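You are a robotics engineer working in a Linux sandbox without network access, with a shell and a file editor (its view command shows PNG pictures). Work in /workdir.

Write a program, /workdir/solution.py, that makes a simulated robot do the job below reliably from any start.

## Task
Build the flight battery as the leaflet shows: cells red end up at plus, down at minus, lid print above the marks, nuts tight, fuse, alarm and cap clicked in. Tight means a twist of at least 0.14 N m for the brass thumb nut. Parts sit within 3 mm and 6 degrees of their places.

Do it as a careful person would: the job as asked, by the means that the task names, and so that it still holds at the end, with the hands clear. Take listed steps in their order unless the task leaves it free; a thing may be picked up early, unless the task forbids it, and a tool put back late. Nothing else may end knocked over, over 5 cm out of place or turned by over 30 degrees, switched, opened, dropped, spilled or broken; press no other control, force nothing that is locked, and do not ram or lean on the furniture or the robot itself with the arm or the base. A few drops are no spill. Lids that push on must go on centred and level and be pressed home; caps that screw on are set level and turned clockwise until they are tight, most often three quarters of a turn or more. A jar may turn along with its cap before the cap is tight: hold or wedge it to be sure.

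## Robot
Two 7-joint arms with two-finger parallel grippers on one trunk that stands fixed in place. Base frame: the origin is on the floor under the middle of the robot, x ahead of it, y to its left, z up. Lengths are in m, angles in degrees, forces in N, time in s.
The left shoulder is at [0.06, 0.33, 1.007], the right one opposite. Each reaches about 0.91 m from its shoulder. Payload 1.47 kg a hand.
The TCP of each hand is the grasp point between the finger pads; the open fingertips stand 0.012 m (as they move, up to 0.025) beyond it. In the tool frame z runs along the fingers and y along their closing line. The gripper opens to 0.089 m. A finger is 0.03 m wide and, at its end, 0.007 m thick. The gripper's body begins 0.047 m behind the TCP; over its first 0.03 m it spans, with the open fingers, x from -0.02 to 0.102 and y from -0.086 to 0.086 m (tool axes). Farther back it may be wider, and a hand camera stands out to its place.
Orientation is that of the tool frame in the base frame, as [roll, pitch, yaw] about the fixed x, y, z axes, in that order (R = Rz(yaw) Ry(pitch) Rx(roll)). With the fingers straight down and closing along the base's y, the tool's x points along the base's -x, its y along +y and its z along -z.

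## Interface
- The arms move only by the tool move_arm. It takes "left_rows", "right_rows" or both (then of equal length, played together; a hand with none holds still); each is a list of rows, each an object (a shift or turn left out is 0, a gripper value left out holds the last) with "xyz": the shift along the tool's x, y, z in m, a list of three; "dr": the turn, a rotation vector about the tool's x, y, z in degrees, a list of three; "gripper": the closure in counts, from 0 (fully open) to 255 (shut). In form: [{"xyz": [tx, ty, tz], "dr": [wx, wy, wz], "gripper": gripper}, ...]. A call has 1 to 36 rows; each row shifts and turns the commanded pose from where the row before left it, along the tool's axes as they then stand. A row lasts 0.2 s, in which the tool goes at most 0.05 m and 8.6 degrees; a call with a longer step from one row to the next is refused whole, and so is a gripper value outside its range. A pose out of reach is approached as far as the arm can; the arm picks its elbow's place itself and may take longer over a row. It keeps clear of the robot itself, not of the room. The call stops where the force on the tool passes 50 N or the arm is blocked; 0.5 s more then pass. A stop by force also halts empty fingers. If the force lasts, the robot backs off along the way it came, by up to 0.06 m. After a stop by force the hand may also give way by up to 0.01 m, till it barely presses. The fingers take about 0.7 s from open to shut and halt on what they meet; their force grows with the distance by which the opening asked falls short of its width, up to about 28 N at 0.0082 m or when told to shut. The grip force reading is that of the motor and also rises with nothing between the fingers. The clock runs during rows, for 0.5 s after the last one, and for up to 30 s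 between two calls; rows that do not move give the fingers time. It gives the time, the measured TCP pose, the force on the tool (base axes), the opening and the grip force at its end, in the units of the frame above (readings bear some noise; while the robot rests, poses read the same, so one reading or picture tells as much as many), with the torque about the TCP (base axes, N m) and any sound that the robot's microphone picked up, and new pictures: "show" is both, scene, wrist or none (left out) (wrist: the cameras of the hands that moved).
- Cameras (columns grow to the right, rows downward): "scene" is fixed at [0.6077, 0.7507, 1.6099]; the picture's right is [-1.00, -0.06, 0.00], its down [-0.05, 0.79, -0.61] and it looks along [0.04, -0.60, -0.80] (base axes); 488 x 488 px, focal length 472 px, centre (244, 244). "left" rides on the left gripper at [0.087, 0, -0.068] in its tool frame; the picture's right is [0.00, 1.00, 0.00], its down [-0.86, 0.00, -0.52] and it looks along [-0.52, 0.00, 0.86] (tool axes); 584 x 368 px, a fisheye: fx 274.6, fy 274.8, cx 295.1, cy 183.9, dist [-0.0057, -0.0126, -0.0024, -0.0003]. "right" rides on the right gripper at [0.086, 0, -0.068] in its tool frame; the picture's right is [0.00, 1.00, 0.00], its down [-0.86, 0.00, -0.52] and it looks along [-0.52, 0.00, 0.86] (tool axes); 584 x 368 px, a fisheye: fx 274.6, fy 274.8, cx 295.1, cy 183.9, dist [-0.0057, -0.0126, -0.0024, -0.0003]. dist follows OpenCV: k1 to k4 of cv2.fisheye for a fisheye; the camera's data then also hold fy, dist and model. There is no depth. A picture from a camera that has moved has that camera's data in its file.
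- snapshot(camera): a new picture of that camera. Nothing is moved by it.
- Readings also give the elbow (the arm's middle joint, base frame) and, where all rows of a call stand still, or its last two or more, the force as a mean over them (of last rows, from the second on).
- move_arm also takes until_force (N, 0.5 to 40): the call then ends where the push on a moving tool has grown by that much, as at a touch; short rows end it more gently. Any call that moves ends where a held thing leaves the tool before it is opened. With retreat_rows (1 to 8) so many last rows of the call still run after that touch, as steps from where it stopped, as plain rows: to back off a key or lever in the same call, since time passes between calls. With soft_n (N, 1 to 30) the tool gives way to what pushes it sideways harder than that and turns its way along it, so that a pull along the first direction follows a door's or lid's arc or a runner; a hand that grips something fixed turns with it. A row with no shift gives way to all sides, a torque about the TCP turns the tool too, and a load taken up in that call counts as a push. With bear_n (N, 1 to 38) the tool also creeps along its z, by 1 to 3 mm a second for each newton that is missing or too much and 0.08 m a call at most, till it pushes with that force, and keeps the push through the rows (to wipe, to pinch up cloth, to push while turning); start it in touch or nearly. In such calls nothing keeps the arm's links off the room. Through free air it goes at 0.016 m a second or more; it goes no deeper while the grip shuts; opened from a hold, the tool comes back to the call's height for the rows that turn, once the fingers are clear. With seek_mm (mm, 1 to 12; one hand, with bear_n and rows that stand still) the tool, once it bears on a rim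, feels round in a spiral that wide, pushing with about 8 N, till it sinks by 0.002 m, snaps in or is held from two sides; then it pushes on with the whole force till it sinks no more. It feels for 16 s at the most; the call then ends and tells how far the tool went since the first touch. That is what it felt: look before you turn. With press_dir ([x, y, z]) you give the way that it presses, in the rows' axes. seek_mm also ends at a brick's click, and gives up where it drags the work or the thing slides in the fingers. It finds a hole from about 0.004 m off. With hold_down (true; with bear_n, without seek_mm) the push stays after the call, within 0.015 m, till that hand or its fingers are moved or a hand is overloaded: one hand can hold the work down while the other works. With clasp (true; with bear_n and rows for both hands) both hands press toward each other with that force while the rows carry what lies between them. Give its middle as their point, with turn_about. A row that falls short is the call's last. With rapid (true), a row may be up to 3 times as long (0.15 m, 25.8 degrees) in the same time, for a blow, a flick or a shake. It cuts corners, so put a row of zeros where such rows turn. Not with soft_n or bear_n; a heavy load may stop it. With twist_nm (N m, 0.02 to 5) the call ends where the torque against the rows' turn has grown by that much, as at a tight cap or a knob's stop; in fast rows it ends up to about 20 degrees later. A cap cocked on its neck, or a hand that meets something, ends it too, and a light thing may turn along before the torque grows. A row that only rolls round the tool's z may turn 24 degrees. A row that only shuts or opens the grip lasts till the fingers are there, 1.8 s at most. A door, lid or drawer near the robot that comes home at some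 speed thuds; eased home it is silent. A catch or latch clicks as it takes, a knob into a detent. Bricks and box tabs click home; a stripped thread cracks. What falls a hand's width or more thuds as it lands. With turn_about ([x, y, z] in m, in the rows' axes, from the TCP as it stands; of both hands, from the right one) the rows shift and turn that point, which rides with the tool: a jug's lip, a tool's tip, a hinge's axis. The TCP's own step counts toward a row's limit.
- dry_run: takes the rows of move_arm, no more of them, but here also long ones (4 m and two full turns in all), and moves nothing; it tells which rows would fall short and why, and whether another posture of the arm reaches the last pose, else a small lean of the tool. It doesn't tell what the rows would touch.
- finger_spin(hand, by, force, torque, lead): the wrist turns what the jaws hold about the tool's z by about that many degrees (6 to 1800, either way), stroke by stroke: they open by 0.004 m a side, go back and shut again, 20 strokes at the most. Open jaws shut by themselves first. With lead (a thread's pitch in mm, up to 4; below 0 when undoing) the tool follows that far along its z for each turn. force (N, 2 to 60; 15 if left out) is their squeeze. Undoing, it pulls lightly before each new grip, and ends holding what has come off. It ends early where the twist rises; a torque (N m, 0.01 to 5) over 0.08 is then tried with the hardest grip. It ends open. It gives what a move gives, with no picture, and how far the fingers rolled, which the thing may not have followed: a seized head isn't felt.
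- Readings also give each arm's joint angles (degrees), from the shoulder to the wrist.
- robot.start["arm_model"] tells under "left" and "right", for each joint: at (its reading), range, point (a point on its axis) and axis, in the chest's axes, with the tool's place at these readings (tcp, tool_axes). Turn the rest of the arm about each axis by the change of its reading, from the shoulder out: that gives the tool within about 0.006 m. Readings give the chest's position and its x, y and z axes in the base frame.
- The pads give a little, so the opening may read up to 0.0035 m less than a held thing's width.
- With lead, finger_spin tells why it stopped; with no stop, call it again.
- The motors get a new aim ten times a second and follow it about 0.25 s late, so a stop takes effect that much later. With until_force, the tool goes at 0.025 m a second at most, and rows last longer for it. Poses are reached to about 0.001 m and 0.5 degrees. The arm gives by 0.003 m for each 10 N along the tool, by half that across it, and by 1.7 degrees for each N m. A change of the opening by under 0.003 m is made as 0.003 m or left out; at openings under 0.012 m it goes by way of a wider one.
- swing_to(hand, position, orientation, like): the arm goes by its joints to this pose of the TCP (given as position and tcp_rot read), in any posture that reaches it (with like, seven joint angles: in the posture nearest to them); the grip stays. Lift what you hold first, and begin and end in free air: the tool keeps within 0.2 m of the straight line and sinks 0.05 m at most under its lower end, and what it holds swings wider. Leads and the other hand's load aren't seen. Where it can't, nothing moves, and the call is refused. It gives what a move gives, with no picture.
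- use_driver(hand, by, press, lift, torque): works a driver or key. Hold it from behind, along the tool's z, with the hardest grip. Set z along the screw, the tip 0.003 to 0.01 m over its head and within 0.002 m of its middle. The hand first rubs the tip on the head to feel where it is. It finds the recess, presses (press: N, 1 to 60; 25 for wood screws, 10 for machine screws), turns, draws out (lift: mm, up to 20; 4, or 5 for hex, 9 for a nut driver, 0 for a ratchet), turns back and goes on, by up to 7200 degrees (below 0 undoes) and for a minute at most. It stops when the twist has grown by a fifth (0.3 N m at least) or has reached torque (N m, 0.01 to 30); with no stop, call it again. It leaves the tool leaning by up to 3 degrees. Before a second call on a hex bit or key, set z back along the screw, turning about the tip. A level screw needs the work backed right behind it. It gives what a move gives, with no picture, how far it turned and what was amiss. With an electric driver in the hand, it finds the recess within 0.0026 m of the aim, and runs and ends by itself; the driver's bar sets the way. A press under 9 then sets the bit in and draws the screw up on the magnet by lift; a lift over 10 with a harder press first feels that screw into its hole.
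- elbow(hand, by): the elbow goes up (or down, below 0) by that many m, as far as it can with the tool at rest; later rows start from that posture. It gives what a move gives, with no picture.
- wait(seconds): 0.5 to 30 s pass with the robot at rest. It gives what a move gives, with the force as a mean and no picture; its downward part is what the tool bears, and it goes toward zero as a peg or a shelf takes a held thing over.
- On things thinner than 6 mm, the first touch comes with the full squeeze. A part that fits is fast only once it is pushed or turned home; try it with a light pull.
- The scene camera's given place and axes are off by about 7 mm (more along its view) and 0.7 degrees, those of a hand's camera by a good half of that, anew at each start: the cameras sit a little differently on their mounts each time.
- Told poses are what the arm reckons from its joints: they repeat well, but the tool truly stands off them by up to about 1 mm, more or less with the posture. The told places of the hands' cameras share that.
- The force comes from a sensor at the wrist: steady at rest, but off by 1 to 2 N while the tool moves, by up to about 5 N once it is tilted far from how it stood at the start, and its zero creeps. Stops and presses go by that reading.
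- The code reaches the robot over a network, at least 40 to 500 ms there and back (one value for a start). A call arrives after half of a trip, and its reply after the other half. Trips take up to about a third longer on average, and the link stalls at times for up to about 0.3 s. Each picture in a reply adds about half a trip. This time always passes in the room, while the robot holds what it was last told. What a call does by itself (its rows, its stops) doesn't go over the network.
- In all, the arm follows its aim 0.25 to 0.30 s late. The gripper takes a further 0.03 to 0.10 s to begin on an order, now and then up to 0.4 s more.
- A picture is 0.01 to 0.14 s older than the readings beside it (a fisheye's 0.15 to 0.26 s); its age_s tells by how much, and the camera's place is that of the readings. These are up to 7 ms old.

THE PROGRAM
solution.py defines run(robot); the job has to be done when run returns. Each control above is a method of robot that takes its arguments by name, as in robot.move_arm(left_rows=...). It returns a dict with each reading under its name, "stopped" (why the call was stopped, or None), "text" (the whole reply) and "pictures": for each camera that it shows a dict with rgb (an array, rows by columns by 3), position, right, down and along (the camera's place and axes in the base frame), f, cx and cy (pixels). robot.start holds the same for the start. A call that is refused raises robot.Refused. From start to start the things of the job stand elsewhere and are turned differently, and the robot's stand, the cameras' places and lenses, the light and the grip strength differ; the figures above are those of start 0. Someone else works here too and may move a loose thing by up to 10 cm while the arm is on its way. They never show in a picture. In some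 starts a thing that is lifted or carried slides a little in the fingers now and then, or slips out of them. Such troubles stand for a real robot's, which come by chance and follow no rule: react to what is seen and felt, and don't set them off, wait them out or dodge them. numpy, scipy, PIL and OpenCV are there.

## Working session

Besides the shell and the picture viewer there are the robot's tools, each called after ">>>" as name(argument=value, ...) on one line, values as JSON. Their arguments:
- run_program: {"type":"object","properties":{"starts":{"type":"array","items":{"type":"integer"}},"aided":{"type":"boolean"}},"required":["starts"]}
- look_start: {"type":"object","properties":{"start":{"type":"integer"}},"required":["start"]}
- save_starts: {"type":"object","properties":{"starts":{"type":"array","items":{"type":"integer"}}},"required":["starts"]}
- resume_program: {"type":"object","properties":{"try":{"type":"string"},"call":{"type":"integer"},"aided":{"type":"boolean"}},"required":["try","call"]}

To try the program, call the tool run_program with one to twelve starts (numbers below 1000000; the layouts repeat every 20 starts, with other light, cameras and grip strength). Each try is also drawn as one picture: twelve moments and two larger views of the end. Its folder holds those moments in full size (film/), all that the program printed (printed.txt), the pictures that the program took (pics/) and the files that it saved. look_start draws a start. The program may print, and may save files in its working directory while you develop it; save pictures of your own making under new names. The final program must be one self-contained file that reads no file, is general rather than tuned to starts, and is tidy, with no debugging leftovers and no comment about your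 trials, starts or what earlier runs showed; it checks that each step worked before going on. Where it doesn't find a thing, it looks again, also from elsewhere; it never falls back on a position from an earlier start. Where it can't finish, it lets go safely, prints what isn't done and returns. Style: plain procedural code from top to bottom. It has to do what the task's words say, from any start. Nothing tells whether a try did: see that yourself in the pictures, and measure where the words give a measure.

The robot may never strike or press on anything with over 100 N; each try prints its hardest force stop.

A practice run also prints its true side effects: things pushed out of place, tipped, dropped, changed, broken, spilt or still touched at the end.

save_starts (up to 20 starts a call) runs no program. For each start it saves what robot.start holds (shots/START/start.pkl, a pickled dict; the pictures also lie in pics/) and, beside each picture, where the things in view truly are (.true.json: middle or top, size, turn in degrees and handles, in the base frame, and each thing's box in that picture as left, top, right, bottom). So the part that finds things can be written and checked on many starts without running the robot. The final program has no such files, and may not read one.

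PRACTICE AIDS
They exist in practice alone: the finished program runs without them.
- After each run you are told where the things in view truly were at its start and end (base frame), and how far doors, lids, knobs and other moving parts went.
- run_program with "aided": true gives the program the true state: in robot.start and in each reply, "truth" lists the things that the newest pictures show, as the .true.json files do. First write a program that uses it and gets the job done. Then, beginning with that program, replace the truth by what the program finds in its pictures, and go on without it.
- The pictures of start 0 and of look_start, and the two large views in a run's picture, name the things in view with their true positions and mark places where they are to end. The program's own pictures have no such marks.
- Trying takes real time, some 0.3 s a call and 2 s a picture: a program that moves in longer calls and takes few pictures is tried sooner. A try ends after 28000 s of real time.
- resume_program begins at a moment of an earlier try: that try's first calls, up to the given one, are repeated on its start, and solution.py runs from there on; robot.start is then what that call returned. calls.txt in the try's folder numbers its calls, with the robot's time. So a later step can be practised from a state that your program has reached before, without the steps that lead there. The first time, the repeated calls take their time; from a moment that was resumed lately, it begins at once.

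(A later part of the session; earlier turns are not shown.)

>>> run_program(starts=[110,111,112,113,114,115,116,117,118,119], aided=true)

```text
start 110: the program ran to its end; ended at 75 s after 67 calls; force stops 0; side effects: none; picture: runs/008_start110/film.png
truly, at the start (base frame, m): pack base middle [0.681, -0.031, 0.8], turned -176.0 degrees; blue cell middle [0.524, 0.228, 0.775], turned -39.0 degrees; blue cell middle [0.62, 0.212, 0.783], turned -74.0 degrees; blue cell middle [0.682, 0.231, 0.783], turned -74.0 degrees; blue cell middle [0.666, 0.288, 0.783], turned -74.0 degrees; blue cell middle [0.606, 0.15, 0.783], turned 46.0 degrees; blue cell middle [0.699, 0.173, 0.783], turned -74.0 degrees; side panel middle [0.77, 0.256, 0.793], turned -74.0 degrees; side panel middle [0.837, 0.275, 0.793], turned -74.0 degrees; cell grid middle [0.719, -0.256, 0.76], turned -86.0 degrees; copper link middle [0.846, -0.024, 0.748], turned 134.0 degrees; copper link middle [0.889, -0.252, 0.748], turned 37.0 degrees; copper link middle [0.591, -0.502, 0.748], turned 160.0 degrees; pack lid middle [0.771, -0.248, 0.758], turned -86.0 degrees; brass thumb nut middle [0.548, -0.252, 0.755], turned 150.0 degrees; brass thumb nut middle [0.575, -0.351, 0.755], turned -3.0 degrees
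truly, at the end (base frame, m): pack base middle [0.681, -0.031, 0.8], turned -176.0 degrees; blue cell middle [0.524, 0.228, 0.775], turned -39.0 degrees; blue cell middle [0.62, 0.212, 0.783], turned -74.0 degrees; blue cell middle [0.682, 0.231, 0.783], turned -74.0 degrees; blue cell middle [0.666, 0.288, 0.783], turned -74.0 degrees; blue cell middle [0.606, 0.15, 0.783], turned 46.0 degrees; blue cell middle [0.699, 0.173, 0.783], turned -74.0 degrees; side panel middle [0.77, 0.256, 0.793], turned -74.0 degrees; side panel middle [0.837, 0.275, 0.793], turned -74.0 degrees; cell grid middle [0.719, -0.256, 0.76], turned -86.0 degrees; copper link middle [0.846, -0.024, 0.748], turned 134.0 degrees; copper link middle [0.889, -0.252, 0.748], turned 37.0 degrees; copper link middle [0.591, -0.502, 0.748], turned 160.0 degrees; pack lid middle [0.771, -0.248, 0.758], turned -86.0 degrees; brass thumb nut middle [0.548, -0.252, 0.755], turned 150.0 degrees; brass thumb nut middle [0.575, -0.351, 0.755], turned -3.0 degrees

start 111: the program ran to its end; ended at 74 s after 67 calls; force stops 0; side effects: none; picture: runs/008_start111/film.png
truly, at the start (base frame, m): pack base middle [0.684, -0.04, 0.8], turned 12.0 degrees; blue cell middle [0.511, 0.325, 0.775], turned 117.0 degrees; blue cell middle [0.555, 0.173, 0.783], turned -88.0 degrees; blue cell middle [0.62, 0.175, 0.783], turned -88.0 degrees; blue cell middle [0.618, 0.235, 0.783], turned -88.0 degrees; blue cell middle [0.557, 0.113, 0.783], turned -88.0 degrees; blue cell middle [0.622, 0.115, 0.783], turned -88.0 degrees; side panel middle [0.711, 0.178, 0.793], turned -88.0 degrees; side panel middle [0.781, 0.18, 0.793], turned -88.0 degrees; cell grid middle [0.77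, -0.286, 0.76], turned -89.0 degrees; copper link middle [0.53, 0.017, 0.748], turned 30.0 degrees; copper link middle [0.536, -0.11, 0.748], turned 5.0 degrees; copper link middle [0.507, -0.236, 0.748], turned 106.0 degrees; pack lid middle [0.895, -0.337, 0.75], turned 90.0 degrees; brass thumb nut middle [0.608, -0.323, 0.755], turned -87.0 degrees; brass thumb nut middle [0.512, -0.394, 0.747], turned -45.0 degrees
truly, at the end (base frame, m): pack base middle [0.684, -0.04, 0.8], turned 12.0 degrees; blue cell middle [0.511, 0.325, 0.775], turned 117.0 degrees; blue cell middle [0.555, 0.173, 0.783], turned -88.0 degrees; blue cell middle [0.62, 0.175, 0.783], turned -88.0 degrees; blue cell middle [0.618, 0.235, 0.783], turned -88.0 degrees; blue cell middle [0.557, 0.113, 0.783], turned -88.0 degrees; blue cell middle [0.622, 0.115, 0.783], turned -88.0 degrees; side panel middle [0.711, 0.178, 0.793], turned -88.0 degrees; side panel middle [0.781, 0.18, 0.793], turned -88.0 degrees; cell grid middle [0.77, -0.286, 0.76], turned -89.0 degrees; copper link middle [0.53, 0.017, 0.748], turned 30.0 degrees; copper link middle [0.536, -0.11, 0.748], turned 5.0 degrees; copper link middle [0.507, -0.236, 0.748], turned 106.0 degrees; pack lid middle [0.895, -0.337, 0.75], turned 90.0 degrees; brass thumb nut middle [0.608, -0.323, 0.755], turned -87.0 degrees; brass thumb nut middle [0.512, -0.394, 0.747], turned -45.0 degrees

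start 112: the program ran to its end; ended at 70 s after 67 calls; force stops 0; side effects: none; picture: runs/008_start112/film.png
truly, at the start (base frame, m): pack base middle [0.715, 0.141, 0.8], turned -4.0 degrees; blue cell middle [0.605, 0.482, 0.783], turned -74.0 degrees; blue cell middle [0.583, 0.388, 0.783], turned -106.0 degrees; blue cell middle [0.646, 0.371, 0.783], turned -106.0 degrees; blue cell middle [0.662, 0.428, 0.783], turned -106.0 degrees; blue cell middle [0.567, 0.33, 0.783], turned -106.0 degrees; blue cell middle [0.63, 0.313, 0.783], turned -106.0 degrees; side panel middle [0.733, 0.346, 0.793], turned -106.0 degrees; side panel middle [0.801, 0.327, 0.793], turned -106.0 degrees; cell grid middle [0.746, -0.128, 0.76], turned -86.0 degrees; copper link middle [0.877, -0.107, 0.748], turned -80.0 degrees; copper link middle [0.542, -0.259, 0.753], turned 27.0 degrees; copper link middle [0.553, -0.027, 0.756], turned -82.0 degrees; pack lid middle [0.811, -0.123, 0.758], turned -86.0 degrees; brass thumb nut middle [0.507, -0.034, 0.747], turned 122.0 degrees; brass thumb nut middle [0.606, -0.17, 0.755], turned -83.0 degrees
truly, at the end (base frame, m): pack base middle [0.715, 0.141, 0.8], turned -4.0 degrees; blue cell middle [0.605, 0.482, 0.783], turned -74.0 degrees; blue cell middle [0.583, 0.388, 0.783], turned -106.0 degrees; blue cell middle [0.646, 0.371, 0.783], turned -106.0 degrees; blue cell middle [0.662, 0.428, 0.783], turned -106.0 degrees; blue cell middle [0.567, 0.33, 0.783], turned -106.0 degrees; blue cell middle [0.63, 0.313, 0.783], turned -106.0 degrees; side panel middle [0.733, 0.346, 0.793], turned -106.0 degrees; side panel middle [0.801, 0.327, 0.793], turned -106.0 degrees; cell grid middle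 [0.746, -0.128, 0.76], turned -86.0 degrees; copper link middle [0.877, -0.107, 0.748], turned -80.0 degrees; copper link middle [0.542, -0.259, 0.753], turned 27.0 degrees; copper link middle [0.553, -0.027, 0.756], turned -82.0 degrees; pack lid middle [0.811, -0.123, 0.758], turned -86.0 degrees; brass thumb nut middle [0.507, -0.034, 0.747], turned 122.0 degrees; brass thumb nut middle [0.606, -0.17, 0.755], turned -83.0 degrees

start 113: the program ran to its end; ended at 70 s after 67 calls; force stops 0; side effects: none; picture: runs/008_start113/film.png
truly, at the start (base frame, m): pack base middle [0.696, 0.075, 0.8], turned 108.0 degrees; blue cell middle [0.544, 0.368, 0.775], turned 131.0 degrees; blue cell middle [0.626, 0.348, 0.783], turned -87.0 degrees; blue cell middle [0.73, 0.344, 0.783], turned 132.0 degrees; blue cell middle [0.687, 0.411, 0.783], turned -87.0 degrees; blue cell middle [0.526, 0.289, 0.775], turned -31.0 degrees; blue cell middle [0.694, 0.291, 0.783], turned -87.0 degrees; side panel middle [0.781, 0.356, 0.793], turned -87.0 degrees; side panel middle [0.851, 0.36, 0.793], turned -87.0 degrees; cell grid middle [0.516, -0.154, 0.752], turned 93.0 degrees; copper link middle [0.728, -0.12, 0.756], turned -119.0 degrees; copper link middle [0.532, 0.059, 0.748], turned -86.0 degrees; copper link middle [0.557, -0.441, 0.748], turned -32.0 degrees; pack lid middle [0.829, -0.247, 0.758], turned -97.0 degrees; brass thumb nut middle [0.61, -0.161, 0.755], turned -180.0 degrees; brass thumb nut middle [0.524, -0.305, 0.747], turned -71.0 degrees
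truly, at the end (base frame, m): pack base middle [0.696, 0.075, 0.8], turned 108.0 degrees; blue cell middle [0.544, 0.368, 0.775], turned 131.0 degrees; blue cell middle [0.626, 0.348, 0.783], turned -87.0 degrees; blue cell middle [0.73, 0.344, 0.783], turned 132.0 degrees; blue cell middle [0.687, 0.411, 0.783], turned -87.0 degrees; blue cell middle [0.526, 0.289, 0.775], turned -31.0 degrees; blue cell middle [0.694, 0.291, 0.783], turned -87.0 degrees; side panel middle [0.781, 0.356, 0.793], turned -87.0 degrees; side panel middle [0.851, 0.36, 0.793], turned -87.0 degrees; cell grid middle [0.516, -0.154, 0.752], turned 93.0 degrees; copper link middle [0.728, -0.12, 0.756], turned -119.0 degrees; copper link middle [0.532, 0.059, 0.748], turned -86.0 degrees; copper link middle [0.557, -0.441, 0.748], turned -32.0 degrees; pack lid middle [0.829, -0.247, 0.758], turned -97.0 degrees; brass thumb nut middle [0.61, -0.161, 0.755], turned -180.0 degrees; brass thumb nut middle [0.524, -0.305, 0.747], turned -71.0 degrees

start 114: the program ran to its end; ended at 70 s after 67 calls; force stops 0; side effects: none; picture: runs/008_start114/film.png
truly, at the start (base frame, m): pack base middle [0.587, 0.012, 0.8], turned -89.0 degrees; blue cell middle [0.521, 0.503, 0.775], turned 35.0 degrees; blue cell middle [0.62, 0.406, 0.783], turned -102.0 degrees; blue cell middle [0.683, 0.392, 0.783], turned -102.0 degrees; blue cell middle [0.696, 0.451, 0.783], turned -102.0 degrees; blue cell middle [0.607, 0.347, 0.783], turned -102.0 degrees; blue cell middle [0.671, 0.334, 0.783], turned -102.0 degrees; side panel middle [0.772, 0.373, 0.793], turned -102.0 degrees; side panel middle [0.841, 0.358, 0.793], turned -102.0 degrees; cell grid middle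 [0.697, 0.025, 0.752], turned 61.0 degrees; copper link middle [0.593, -0.359, 0.756], turned -128.0 degrees; copper link middle [0.729, -0.377, 0.756], turned -165.0 degrees; copper link middle [0.607, -0.437, 0.748], turned -118.0 degrees; pack lid middle [0.845, -0.283, 0.758], turned -70.0 degrees; brass thumb nut middle [0.519, -0.208, 0.747], turned 121.0 degrees; brass thumb nut middle [0.518, -0.344, 0.747], turned 145.0 degrees
truly, at the end (base frame, m): pack base middle [0.587, 0.012, 0.8], turned -89.0 degrees; blue cell middle [0.521, 0.503, 0.775], turned 35.0 degrees; blue cell middle [0.62, 0.406, 0.783], turned -102.0 degrees; blue cell middle [0.683, 0.392, 0.783], turned -102.0 degrees; blue cell middle [0.696, 0.451, 0.783], turned -102.0 degrees; blue cell middle [0.607, 0.347, 0.783], turned -102.0 degrees; blue cell middle [0.671, 0.334, 0.783], turned -102.0 degrees; side panel middle [0.772, 0.373, 0.793], turned -102.0 degrees; side panel middle [0.841, 0.358, 0.793], turned -102.0 degrees; cell grid middle [0.697, 0.025, 0.752], turned 61.0 degrees; copper link middle [0.593, -0.359, 0.756], turned -128.0 degrees; copper link middle [0.729, -0.377, 0.756], turned -165.0 degrees; copper link middle [0.607, -0.437, 0.748], turned -118.0 degrees; pack lid middle [0.845, -0.283, 0.758], turned -70.0 degrees; brass thumb nut middle [0.519, -0.208, 0.747], turned 121.0 degrees; brass thumb nut middle [0.518, -0.344, 0.747], turned 145.0 degrees

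start 115: the program ran to its end; ended at 72 s after 67 calls; force stops 0; side effects: none; picture: runs/008_start115/film.png
truly, at the start (base frame, m): pack base middle [0.653, -0.015, 0.8], turned 170.0 degrees; blue cell middle [0.515, 0.333, 0.75], turned -72.0 degrees; blue cell middle [0.619, 0.255, 0.783], turned -75.0 degrees; blue cell middle [0.705, 0.289, 0.783], turned 99.0 degrees; blue cell middle [0.666, 0.33, 0.783], turned -75.0 degrees; blue cell middle [0.634, 0.197, 0.783], turned -75.0 degrees; blue cell middle [0.697, 0.213, 0.783], turned -75.0 degrees; side panel middle [0.769, 0.295, 0.793], turned -75.0 degrees; side panel middle [0.837, 0.312, 0.793], turned -75.0 degrees; cell grid middle [0.703, -0.429, 0.76], turned -88.0 degrees; copper link middle [0.733, -0.111, 0.748], turned -103.0 degrees; copper link middle [0.525, -0.294, 0.754], turned 17.0 degrees; copper link middle [0.708, -0.182, 0.748], turned 91.0 degrees; pack lid middle [0.795, -0.35, 0.758], turned -90.0 degrees; brass thumb nut middle [0.592, -0.112, 0.747], turned 57.0 degrees; brass thumb nut middle [0.56, -0.39, 0.755], turned 180.0 degrees
truly, at the end (base frame, m): pack base middle [0.653, -0.015, 0.8], turned 170.0 degrees; blue cell middle [0.515, 0.333, 0.75], turned -72.0 degrees; blue cell middle [0.619, 0.255, 0.783], turned -75.0 degrees; blue cell middle [0.705, 0.289, 0.783], turned 99.0 degrees; blue cell middle [0.666, 0.33, 0.783], turned -75.0 degrees; blue cell middle [0.634, 0.197, 0.783], turned -75.0 degrees; blue cell middle [0.697, 0.213, 0.783], turned -75.0 degrees; side panel middle [0.769, 0.295, 0.793], turned -75.0 degrees; side panel middle [0.837, 0.312, 0.793], turned -75.0 degrees; cell grid middle [0.703, -0.429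, 0.76], turned -88.0 degrees; copper link middle [0.733, -0.111, 0.748], turned -103.0 degrees; copper link middle [0.525, -0.294, 0.754], turned 17.0 degrees; copper link middle [0.708, -0.182, 0.748], turned 91.0 degrees; pack lid middle [0.795, -0.35, 0.758], turned -90.0 degrees; brass thumb nut middle [0.592, -0.112, 0.747], turned 57.0 degrees; brass thumb nut middle [0.56, -0.39, 0.755], turned 180.0 degrees

start 116: the program ran to its end; ended at 69 s after 67 calls; force stops 0; side effects: none; picture: runs/008_start116/film.png
truly, at the start (base frame, m): pack base middle [0.653, -0.07, 0.8], turned -75.0 degrees; blue cell middle [0.533, 0.379, 0.775], turned -165.0 degrees; blue cell middle [0.592, 0.233, 0.783], turned -91.0 degrees; blue cell middle [0.718, 0.249, 0.783], turned -71.0 degrees; blue cell middle [0.658, 0.292, 0.783], turned -91.0 degrees; blue cell middle [0.558, 0.18, 0.783], turned -36.0 degrees; blue cell middle [0.656, 0.172, 0.783], turned -91.0 degrees; side panel middle [0.748, 0.23, 0.793], turned -91.0 degrees; side panel middle [0.818, 0.229, 0.793], turned -91.0 degrees; cell grid middle [0.75, -0.213, 0.76], turned -100.0 degrees; copper link middle [0.591, -0.422, 0.756], turned 22.0 degrees; copper link middle [0.536, -0.224, 0.753], turned 36.0 degrees; copper link middle [0.878, -0.31, 0.748], turned 117.0 degrees; pack lid middle [0.81, -0.333, 0.758], turned -92.0 degrees; brass thumb nut middle [0.576, -0.285, 0.755], turned 178.0 degrees; brass thumb nut middle [0.511, -0.377, 0.747], turned -15.0 degrees
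truly, at the end (base frame, m): pack base middle [0.653, -0.07, 0.8], turned -75.0 degrees; blue cell middle [0.533, 0.379, 0.775], turned -165.0 degrees; blue cell middle [0.592, 0.233, 0.783], turned -91.0 degrees; blue cell middle [0.718, 0.249, 0.783], turned -71.0 degrees; blue cell middle [0.658, 0.292, 0.783], turned -91.0 degrees; blue cell middle [0.558, 0.18, 0.783], turned -36.0 degrees; blue cell middle [0.656, 0.172, 0.783], turned -91.0 degrees; side panel middle [0.748, 0.23, 0.793], turned -91.0 degrees; side panel middle [0.818, 0.229, 0.793], turned -91.0 degrees; cell grid middle [0.75, -0.213, 0.76], turned -100.0 degrees; copper link middle [0.591, -0.422, 0.756], turned 22.0 degrees; copper link middle [0.536, -0.224, 0.753], turned 36.0 degrees; copper link middle [0.878, -0.31, 0.748], turned 117.0 degrees; pack lid middle [0.81, -0.333, 0.758], turned -92.0 degrees; brass thumb nut middle [0.576, -0.285, 0.755], turned 178.0 degrees; brass thumb nut middle [0.511, -0.377, 0.747], turned -15.0 degrees

start 117: the program ran to its end; ended at 77 s after 67 calls; force stops 0; side effects: none; picture: runs/008_start117/film.png
truly, at the start (base frame, m): pack base middle [0.656, -0.021, 0.8], turned -89.0 degrees; blue cell middle [0.597, 0.431, 0.775], turned 123.0 degrees; blue cell middle [0.602, 0.262, 0.783], turned -98.0 degrees; blue cell middle [0.728, 0.271, 0.783], turned 85.0 degrees; blue cell middle [0.675, 0.313, 0.783], turned -98.0 degrees; blue cell middle [0.594, 0.203, 0.783], turned -98.0 degrees; blue cell middle [0.658, 0.194, 0.783], turned -98.0 degrees; side panel middle [0.756, 0.241, 0.793], turned -98.0 degrees; side panel middle [0.826, 0.232, 0.793], turned -98.0 degrees; cell grid middle [0.802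, -0.115, 0.757], turned -134.0 degrees; copper link middle [0.53, 0.075, 0.748], turned -73.0 degrees; copper link middle [0.504, -0.327, 0.748], turned 148.0 degrees; copper link middle [0.503, -0.192, 0.748], turned 58.0 degrees; pack lid middle [0.885, -0.296, 0.756], turned -8.0 degrees; brass thumb nut middle [0.578, -0.303, 0.755], turned -120.0 degrees; brass thumb nut middle [0.585, -0.377, 0.755], turned -52.0 degrees
truly, at the end (base frame, m): pack base middle [0.656, -0.021, 0.8], turned -89.0 degrees; blue cell middle [0.597, 0.431, 0.775], turned 123.0 degrees; blue cell middle [0.602, 0.262, 0.783], turned -98.0 degrees; blue cell middle [0.728, 0.271, 0.783], turned 85.0 degrees; blue cell middle [0.675, 0.313, 0.783], turned -98.0 degrees; blue cell middle [0.594, 0.203, 0.783], turned -98.0 degrees; blue cell middle [0.658, 0.194, 0.783], turned -98.0 degrees; side panel middle [0.756, 0.241, 0.793], turned -98.0 degrees; side panel middle [0.826, 0.232, 0.793], turned -98.0 degrees; cell grid middle [0.802, -0.115, 0.757], turned -134.0 degrees; copper link middle [0.53, 0.075, 0.748], turned -73.0 degrees; copper link middle [0.504, -0.327, 0.748], turned 148.0 degrees; copper link middle [0.503, -0.192, 0.748], turned 58.0 degrees; pack lid middle [0.885, -0.296, 0.756], turned -8.0 degrees; brass thumb nut middle [0.578, -0.303, 0.755], turned -120.0 degrees; brass thumb nut middle [0.585, -0.377, 0.755], turned -52.0 degrees

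start 118: the program ran to its end; ended at 77 s after 67 calls; force stops 0; side effects: none; picture: runs/008_start118/film.png
truly, at the start (base frame, m): pack base middle [0.7, 0.149, 0.8], turned -19.0 degrees; blue cell middle [0.595, 0.479, 0.783], turned -165.0 degrees; blue cell middle [0.596, 0.376, 0.783], turned -90.0 degrees; blue cell middle [0.661, 0.376, 0.783], turned -90.0 degrees; blue cell middle [0.661, 0.436, 0.783], turned -90.0 degrees; blue cell middle [0.549, 0.195, 0.775], turned -142.0 degrees; blue cell middle [0.661, 0.316, 0.783], turned -90.0 degrees; side panel middle [0.752, 0.377, 0.793], turned -90.0 degrees; side panel middle [0.822, 0.377, 0.793], turned -90.0 degrees; cell grid middle [0.76, -0.399, 0.76], turned 101.0 degrees; copper link middle [0.601, 0.023, 0.748], turned 41.0 degrees; copper link middle [0.618, -0.088, 0.748], turned 45.0 degrees; copper link middle [0.783, 0.019, 0.748], turned -2.0 degrees; pack lid middle [0.829, -0.265, 0.758], turned -87.0 degrees; brass thumb nut middle [0.596, -0.116, 0.747], turned 71.0 degrees; brass thumb nut middle [0.498, -0.215, 0.747], turned -90.0 degrees
truly, at the end (base frame, m): pack base middle [0.7, 0.149, 0.8], turned -19.0 degrees; blue cell middle [0.595, 0.479, 0.783], turned -165.0 degrees; blue cell middle [0.596, 0.376, 0.783], turned -90.0 degrees; blue cell middle [0.661, 0.376, 0.783], turned -90.0 degrees; blue cell middle [0.661, 0.436, 0.783], turned -90.0 degrees; blue cell middle [0.549, 0.195, 0.775], turned -142.0 degrees; blue cell middle [0.661, 0.316, 0.783], turned -90.0 degrees; side panel middle [0.752, 0.377, 0.793], turned -90.0 degrees; side panel middle [0.822, 0.377, 0.793], turned -90.0 degrees; cell grid middle [0.76,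 -0.399, 0.76], turned 101.0 degrees; copper link middle [0.601, 0.023, 0.748], turned 41.0 degrees; copper link middle [0.618, -0.088, 0.748], turned 45.0 degrees; copper link middle [0.783, 0.019, 0.748], turned -2.0 degrees; pack lid middle [0.829, -0.265, 0.758], turned -87.0 degrees; brass thumb nut middle [0.596, -0.116, 0.747], turned 71.0 degrees; brass thumb nut middle [0.498, -0.215, 0.747], turned -90.0 degrees

start 119: the program ran to its end; ended at 68 s after 67 calls; force stops 0; side effects: none; picture: runs/008_start119/film.png
truly, at the start (base frame, m): pack base middle [0.679, -0.069, 0.8], turned 149.0 degrees; blue cell middle [0.619, 0.443, 0.75], turned 177.0 degrees; blue cell middle [0.611, 0.276, 0.783], turned -97.0 degrees; blue cell middle [0.71, 0.282, 0.783], turned -90.0 degrees; blue cell middle [0.683, 0.327, 0.783], turned -97.0 degrees; blue cell middle [0.523, 0.119, 0.775], turned 21.0 degrees; blue cell middle [0.668, 0.208, 0.783], turned -97.0 degrees; side panel middle [0.766, 0.256, 0.793], turned -97.0 degrees; side panel middle [0.835, 0.248, 0.793], turned -97.0 degrees; cell grid middle [0.717, -0.541, 0.759], turned 77.0 degrees; copper link middle [0.815, 0.062, 0.748], turned 135.0 degrees; copper link middle [0.505, -0.342, 0.748], turned -51.0 degrees; copper link middle [0.584, -0.466, 0.756], turned 151.0 degrees; pack lid middle [0.857, -0.358, 0.758], turned 5.0 degrees; brass thumb nut middle [0.55, -0.191, 0.747], turned -42.0 degrees; brass thumb nut middle [0.578, -0.405, 0.755], turned -123.0 degrees
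truly, at the end (base frame, m): pack base middle [0.679, -0.069, 0.8], turned 149.0 degrees; blue cell middle [0.619, 0.443, 0.75], turned 177.0 degrees; blue cell middle [0.611, 0.276, 0.783], turned -97.0 degrees; blue cell middle [0.71, 0.282, 0.783], turned -90.0 degrees; blue cell middle [0.683, 0.327, 0.783], turned -97.0 degrees; blue cell middle [0.523, 0.119, 0.775], turned 21.0 degrees; blue cell middle [0.668, 0.208, 0.783], turned -97.0 degrees; side panel middle [0.766, 0.256, 0.793], turned -97.0 degrees; side panel middle [0.835, 0.248, 0.793], turned -97.0 degrees; cell grid middle [0.717, -0.541, 0.759], turned 77.0 degrees; copper link middle [0.815, 0.062, 0.748], turned 135.0 degrees; copper link middle [0.505, -0.342, 0.748], turned -51.0 degrees; copper link middle [0.584, -0.466, 0.756], turned 151.0 degrees; pack lid middle [0.857, -0.358, 0.758], turned 5.0 degrees; brass thumb nut middle [0.55, -0.191, 0.747], turned -42.0 degrees; brass thumb nut middle [0.578, -0.405, 0.755], turned -123.0 degrees
```

```bash
cd /workdir/runs; grep step 007_start100/log.txt; grep -hE "refused|no ik" 00[78]_*/log.txt | cut -c1-200 | sort | uniq -c | head
```

```text
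step {} [0.3999, -0.45, 1.0301] [180.0, -20.0, 0.0] [0.6, -0.6, 0.2] 52.6
step {} [0.3999, -0.4501, 1.0301] [180.0, -20.0, 0.0] [0.6, -0.6, 0.1] 53.4
step {'xyz': [0.0005, 0, 0]} [0.3999, -0.4501, 1.0301] [180.0, -20.0, 0.0] [0.7, -0.6, 0.2] 54.2
step {'xyz': [0.0005, 0, 0]} [0.4015, -0.4497, 1.0299] [180.0, -20.0, 0.0] [0.6, -0.9, 0.0] 55.0
step {'xyz': [0.0005, 0, 0]} [0.4014, -0.4497, 1.03] [180.0, -20.0, 0.0] [0.5, -0.9, 0.1] 55.8
step {'xyz': [-0.0005, 0, 0]} [0.4014, -0.4498, 1.03] [180.0, -20.0, 0.0] [0.5, -1.0, -0.1] 56.6
step {'xyz': [-0.001, 0, 0]} [0.3999, -0.4499, 1.0303] [180.0, -20.0, 0.0] [0.4, -0.7, 0.0] 57.4
step {'xyz': [0, 0.0005, 0]} [0.4, -0.4498, 1.0302] [180.0, -20.0, 0.0] [0.3, -0.6, 0.0] 58.2
step {'xyz': [0, -0.0005, 0]} [0.4, -0.4499, 1.0302] [180.0, -20.0, 0.0] [0.2, -0.6, 0.1] 59.0
step {'xyz': [0, 0, 0.0005]} [0.4, -0.4498, 1.0302] [180.0, -20.0, 0.0] [0.2, -0.6, 0.0] 59.7
step {'xyz': [0, 0, 0.01]} [0.4036, -0.4497, 1.0201] [180.0, -20.0, 0.0] [1.0, -0.7, -0.1] 60.5
step {'xyz': [0, 0, 0.01]} [0.4069, -0.4498, 1.0108] [180.0, -20.0, 0.0] [0.9, -1.0, 0.1] 61.3
step {'xyz': [0, 0, -0.02]} [0.4001, -0.4503, 1.0296] [179.9, -20.1, 0.0] [0.4, -0.3, -0.3] 62.1
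step {'dr': [0.3, 0, 0]} [0.4003, -0.4502, 1.0295] [180.0, -20.0, 0.0] [0.5, -0.3, -0.2] 62.9
step {'dr': [-0.3, 0, 0]} [0.4002, -0.4502, 1.0295] [180.0, -20.0, 0.0] [0.5, -0.4, -0.1] 63.7
step {'dr': [0, 0, 0.3]} [0.4002, -0.4502, 1.0295] [180.0, -20.0, 0.0] [0.6, -0.4, -0.1] 64.5
step {} [0.4002, -0.4502, 1.0295] [180.0, -20.0, 0.0] [0.6, -0.5, -0.1] 65.3
     20 no ik [ 0.58 -0.05  0.95]
```

```bash
cd /workdir && ls -la dev dev/src runs && cat dev/src/a_geometry.py
```

```text
dev:
total 24540
drwxr-xr-x 4 agent agent    4096 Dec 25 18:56 .
drwxr-xr-x 7 agent agent    4096 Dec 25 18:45 ..
drwxr-xr-x 2 agent agent    4096 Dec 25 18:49 __pycache__
-rw-r--r-- 1 agent agent 1645050 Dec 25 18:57 a.png
-rw-r--r-- 1 agent agent 1706110 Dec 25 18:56 b.png
-rw-r--r-- 1 agent agent 3426880 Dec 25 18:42 c.png
-rw-r--r-- 1 agent agent     293 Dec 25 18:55 cal6.pkl
-rw-r--r-- 1 agent agent 2164644 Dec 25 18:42 d.png
-rw-r--r-- 1 agent agent    1193 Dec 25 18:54 d1.py
-rw-r--r-- 1 agent agent     428 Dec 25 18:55 d2.py
-rw-r--r-- 1 agent agent    3899 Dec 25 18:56 d3.py
-rw-r--r-- 1 agent agent    2273 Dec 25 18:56 d4.py
-rw-r--r-- 1 agent agent    6561 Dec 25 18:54 fitdims.py
-rw-r--r-- 1 agent agent    1481 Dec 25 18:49 kin.py
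-rw-r--r-- 1 agent agent    5831 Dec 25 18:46 lib.py
-rw-r--r-- 1 agent agent     988 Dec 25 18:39 sheet.py
-rw-r--r-- 1 agent agent 3099537 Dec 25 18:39 sheet0.png
-rw-r--r-- 1 agent agent 3173813 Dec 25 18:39 sheet1.png
-rw-r--r-- 1 agent agent 3185758 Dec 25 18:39 sheet2.png
-rw-r--r-- 1 agent agent 3316592 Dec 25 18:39 sheet3.png
-rw-r--r-- 1 agent agent 3330641 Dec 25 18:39 sheet4.png
drwxr-xr-x 2 agent agent    4096 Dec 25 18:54 src
-rw-r--r-- 1 agent agent     417 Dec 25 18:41 t1.py

dev/src:
total 16
drwxr-xr-x 2 agent agent 4096 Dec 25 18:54 .
drwxr-xr-x 4 agent agent 4096 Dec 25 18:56 ..
-rw-r--r-- 1 agent agent 6682 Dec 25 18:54 a_geometry.py

runs:
total 116
drwxr-xr-x 29 agent agent 4096 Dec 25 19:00 .
drwxr-xr-x  7 agent agent 4096 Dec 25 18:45 ..
drwxr-xr-x  3 agent agent 4096 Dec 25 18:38 002_start1
drwxr-xr-x  4 agent agent 4096 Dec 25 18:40 003_start0
drwxr-xr-x  4 agent agent 4096 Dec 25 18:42 004_start0
drwxr-xr-x  4 agent agent 4096 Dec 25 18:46 005_start0
drwxr-xr-x  4 agent agent 4096 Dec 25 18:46 005_start20
drwxr-xr-x  4 agent agent 4096 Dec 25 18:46 005_start40
drwxr-xr-x  4 agent agent 4096 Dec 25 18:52 006_start20
drwxr-xr-x  4 agent agent 4096 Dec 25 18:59 007_start100
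drwxr-xr-x  4 agent agent 4096 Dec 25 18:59 007_start101
drwxr-xr-x  4 agent agent 4096 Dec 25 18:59 007_start102
drwxr-xr-x  4 agent agent 4096 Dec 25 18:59 007_start103
drwxr-xr-x  4 agent agent 4096 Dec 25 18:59 007_start104
drwxr-xr-x  4 agent agent 4096 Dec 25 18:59 007_start105
drwxr-xr-x  4 agent agent 4096 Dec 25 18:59 007_start106
drwxr-xr-x  4 agent agent 4096 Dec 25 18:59 007_start107
drwxr-xr-x  4 agent agent 4096 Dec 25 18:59 007_start108
drwxr-xr-x  4 agent agent 4096 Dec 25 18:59 007_start109
drwxr-xr-x  4 agent agent 4096 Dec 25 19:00 008_start110
drwxr-xr-x  4 agent agent 4096 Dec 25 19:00 008_start111
drwxr-xr-x  4 agent agent 4096 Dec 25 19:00 008_start112
drwxr-xr-x  4 agent agent 4096 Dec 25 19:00 008_start113
drwxr-xr-x  4 agent agent 4096 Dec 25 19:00 008_start114
drwxr-xr-x  4 agent agent 4096 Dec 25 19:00 008_start115
drwxr-xr-x  4 agent agent 4096 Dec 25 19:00 008_start116
drwxr-xr-x  4 agent agent 4096 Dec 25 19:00 008_start117
drwxr-xr-x  4 agent agent 4096 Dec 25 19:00 008_start118
drwxr-xr-x  4 agent agent 4096 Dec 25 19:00 008_start119
"""Builds the flight battery: finds each part with the hand cameras and fits it."""
import cv2
import numpy as np
from scipy import ndimage
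from scipy.spatial import cKDTree
from scipy.spatial.transform import Rotation

MM = 0.001
TABLE = 0.740
X, Y, Z = np.eye(3)


# ---------------------------------------------------------------- geometry

def unit(v):
    return v / (np.linalg.norm(v, axis=-1, keepdims=True) + 1e-12)


def turn(axis, degrees):
    return cv2.Rodrigues(unit(np.array(axis, float)) * np.radians(degrees))[0]


def turn_vector(rotation):
    return Rotation.from_matrix(rotation).as_rotvec()


def angle_between(a, b):
    return np.degrees(np.arccos(np.clip(np.dot(unit(a), unit(b)), -1, 1)))


def frame(position=(0, 0, 0), rotation=np.eye(3)):
    pose = np.eye(4)
    pose[:3, :3], pose[:3, 3] = rotation, position
    return pose


def inverse(pose):
    return frame(-pose[:3, :3].T @ pose[:3, 3], pose[:3, :3].T)


def carry(pose, points):
    return points @ pose[:3, :3].T + pose[:3, 3]


def shifted(pose, shift):
    return frame(pose[:3, 3] + shift, pose[:3, :3])


def nudged(pose, twist):
    """The pose shifted by twist[:3] and turned about its origin by twist[3:]."""
    return frame(pose[:3, 3] + twist[:3], cv2.Rodrigues(np.array(twist[3:], float))[0] @ pose[:3, :3])


def twist_between(start, end):
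    return np.r_[end[:3, 3] - start[:3, 3], turn_vector(end[:3, :3] @ start[:3, :3].T)]


def box(colour, x, y, z):
    """A block given by its ranges in mm; one number stands for a range about zero."""
    spans = np.array([(-s, s) if np.isscalar(s) else sorted(s) for s in (x, y, z)], float) * MM
    return {"colour": colour, "round": False, "mid": spans.mean(1), "half": np.ptp(spans, axis=1) / 2}


def rod(colour, x, radius, z):
    """An upright cylinder on the x axis, in mm."""
    return {**box(colour, (x - radius, x + radius), radius, z), "round": True}


def distance_to(block, points):
    """Signed distance from points to a block's surface."""
    q = np.abs(points - block["mid"]) - block["half"]
    a, b, c = q[..., 0], q[..., 1], q[..., 2]
    if block["round"]:
        a = np.hypot(a + block["half"][0], b + block["half"][1]) - block["half"][0]
        b = np.minimum(a, 0)
    outside = np.sqrt(np.maximum(a, 0) ** 2 + np.maximum(b, 0) ** 2 + np.maximum(c, 0) ** 2)
    return outside + np.minimum(np.maximum(np.maximum(a, b), c), 0)


def block_at(blocks, points):
    """Index of the block that fills each point, or -1; a hole cuts the blocks before it."""
    found = np.full(points.shape[:-1], -1)
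    for index, block in enumerate(blocks):
        found[distance_to(block, points) < 0] = -1 if block["colour"] == "hole" else index
    return found


def hidden(blocks, points, eye, grow=-0.15 * MM):
    """Which points the blocks hide from the eye."""
    ray = eye - points + 1e-9
    result = np.zeros(ray.shape[:-1], bool)
    for block in blocks:
        if block["colour"] == "hole":
            continue
        start, half = points - block["mid"], block["half"] + grow
        one, other = (-half - start) / ray, (half - start) / ray
        enter, leave = np.minimum(one, other), np.maximum(one, other)
        if block["round"]:
            a = ray[..., 0] ** 2 + ray[..., 1] ** 2
            b = (start[..., 0] * ray[..., 0] + start[..., 1] * ray[..., 1]) / a
            root = np.sqrt(np.maximum(b * b - (start[..., 0] ** 2 + start[..., 1] ** 2 - half[0] ** 2) / a, 0))
            enter, leave = np.maximum(enter[..., 2], -b - root), np.minimum(leave[..., 2], -b + root)
        else:
            enter = np.maximum(np.maximum(enter[..., 0], enter[..., 1]), enter[..., 2])
            leave = np.minimum(np.minimum(leave[..., 0], leave[..., 1]), leave[..., 2])
        result |= np.maximum(enter, 0) < np.minimum(leave, 1)
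    return result


def steps_across(half, spacing):
    count = max(1, round(2 * half / spacing))
    return (np.arange(count) + 0.5) / count * 2 - 1


def rim_samples(block, spacing):
    """Rows of (place in block units, normal of one face, normal of the other) along a block's edges."""
    rows = []
    if block["round"]:
        for a in np.pi * steps_across(max(np.pi * block["half"][0], 4 * spacing), spacing):
            out = np.array([np.cos(a), np.sin(a), 0])
            rows += [(out + end, out, end) for end in (Z, -Z)]
        return rows
    for k, (along, one, other) in enumerate(((X, Y, Z), (Y, Z, X), (Z, X, Y))):
        for t in steps_across(block["half"][k], spacing):
            rows += [(t * along + a + b, a, b) for a in (one, -one) for b in (other, -other)]
    return rows


def edge_samples(blocks, spacing):
    """Points and tangents of the outer edges and colour borders of a body."""
    colours = np.array([block["colour"] for block in blocks] + ["hole"])
    points, tangents, owners = [], [], []
    for index, block in enumerate(blocks):
        place, one, other = np.array(rim_samples(block, spacing)).transpose(1, 0, 2)
        at = block["mid"] + place * block["half"]
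        around = np.array([block_at(blocks, at + 0.2 * MM * (a * one + b * other))
                           for a in (-1, 1) for b in (-1, 1)])
        filled = (around >= 0).sum(0)
        mixed = ((around >= 0) & (colours[around] != block["colour"])).any(0)
        if block["colour"] == "hole":
            keep = filled == 1
        else:
            keep = (around[0] == index) & ((filled == 1) | (mixed & (filled < 4)))
        points.append(at[keep])
        tangents.append(np.cross(one, other)[keep])
        owners.append(np.full(keep.sum(), index))
    return np.concatenate(points), np.concatenate(tangents), np.concatenate(owners)


def outline_samples(shape, eye):
    """The edge samples of a body, with the flanks of its cylinders as the eye sees them."""
    points, tangents, owners = ([part] for part in shape["edges"])
    for index, block in enumerate(shape["blocks"]):
        if block["round"] and block["colour"] != "hole":
            towards = (eye - block["mid"]) * [1, 1, 0]
            cosine = block["half"][0] / (np.linalg.norm(towards) + 1e-9)
            if cosine >= 1:
                continue
            heights = steps_across(block["half"][2], shape["spacing"])[:, None] * block["half"][2] * Z
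            for side in (-1, 1):
                out = cosine * unit(towards) + side * np.sqrt(1 - cosine ** 2) * np.cross(Z, unit(towards))
                points.append(block["mid"] + out * block["half"][0] + heights)
                tangents.append(np.tile(Z, (len(heights), 1)))
                owners.append(np.full(len(heights), index))
    return np.concatenate(points), np.concatenate(tangents), np.concatenate(owners)
```

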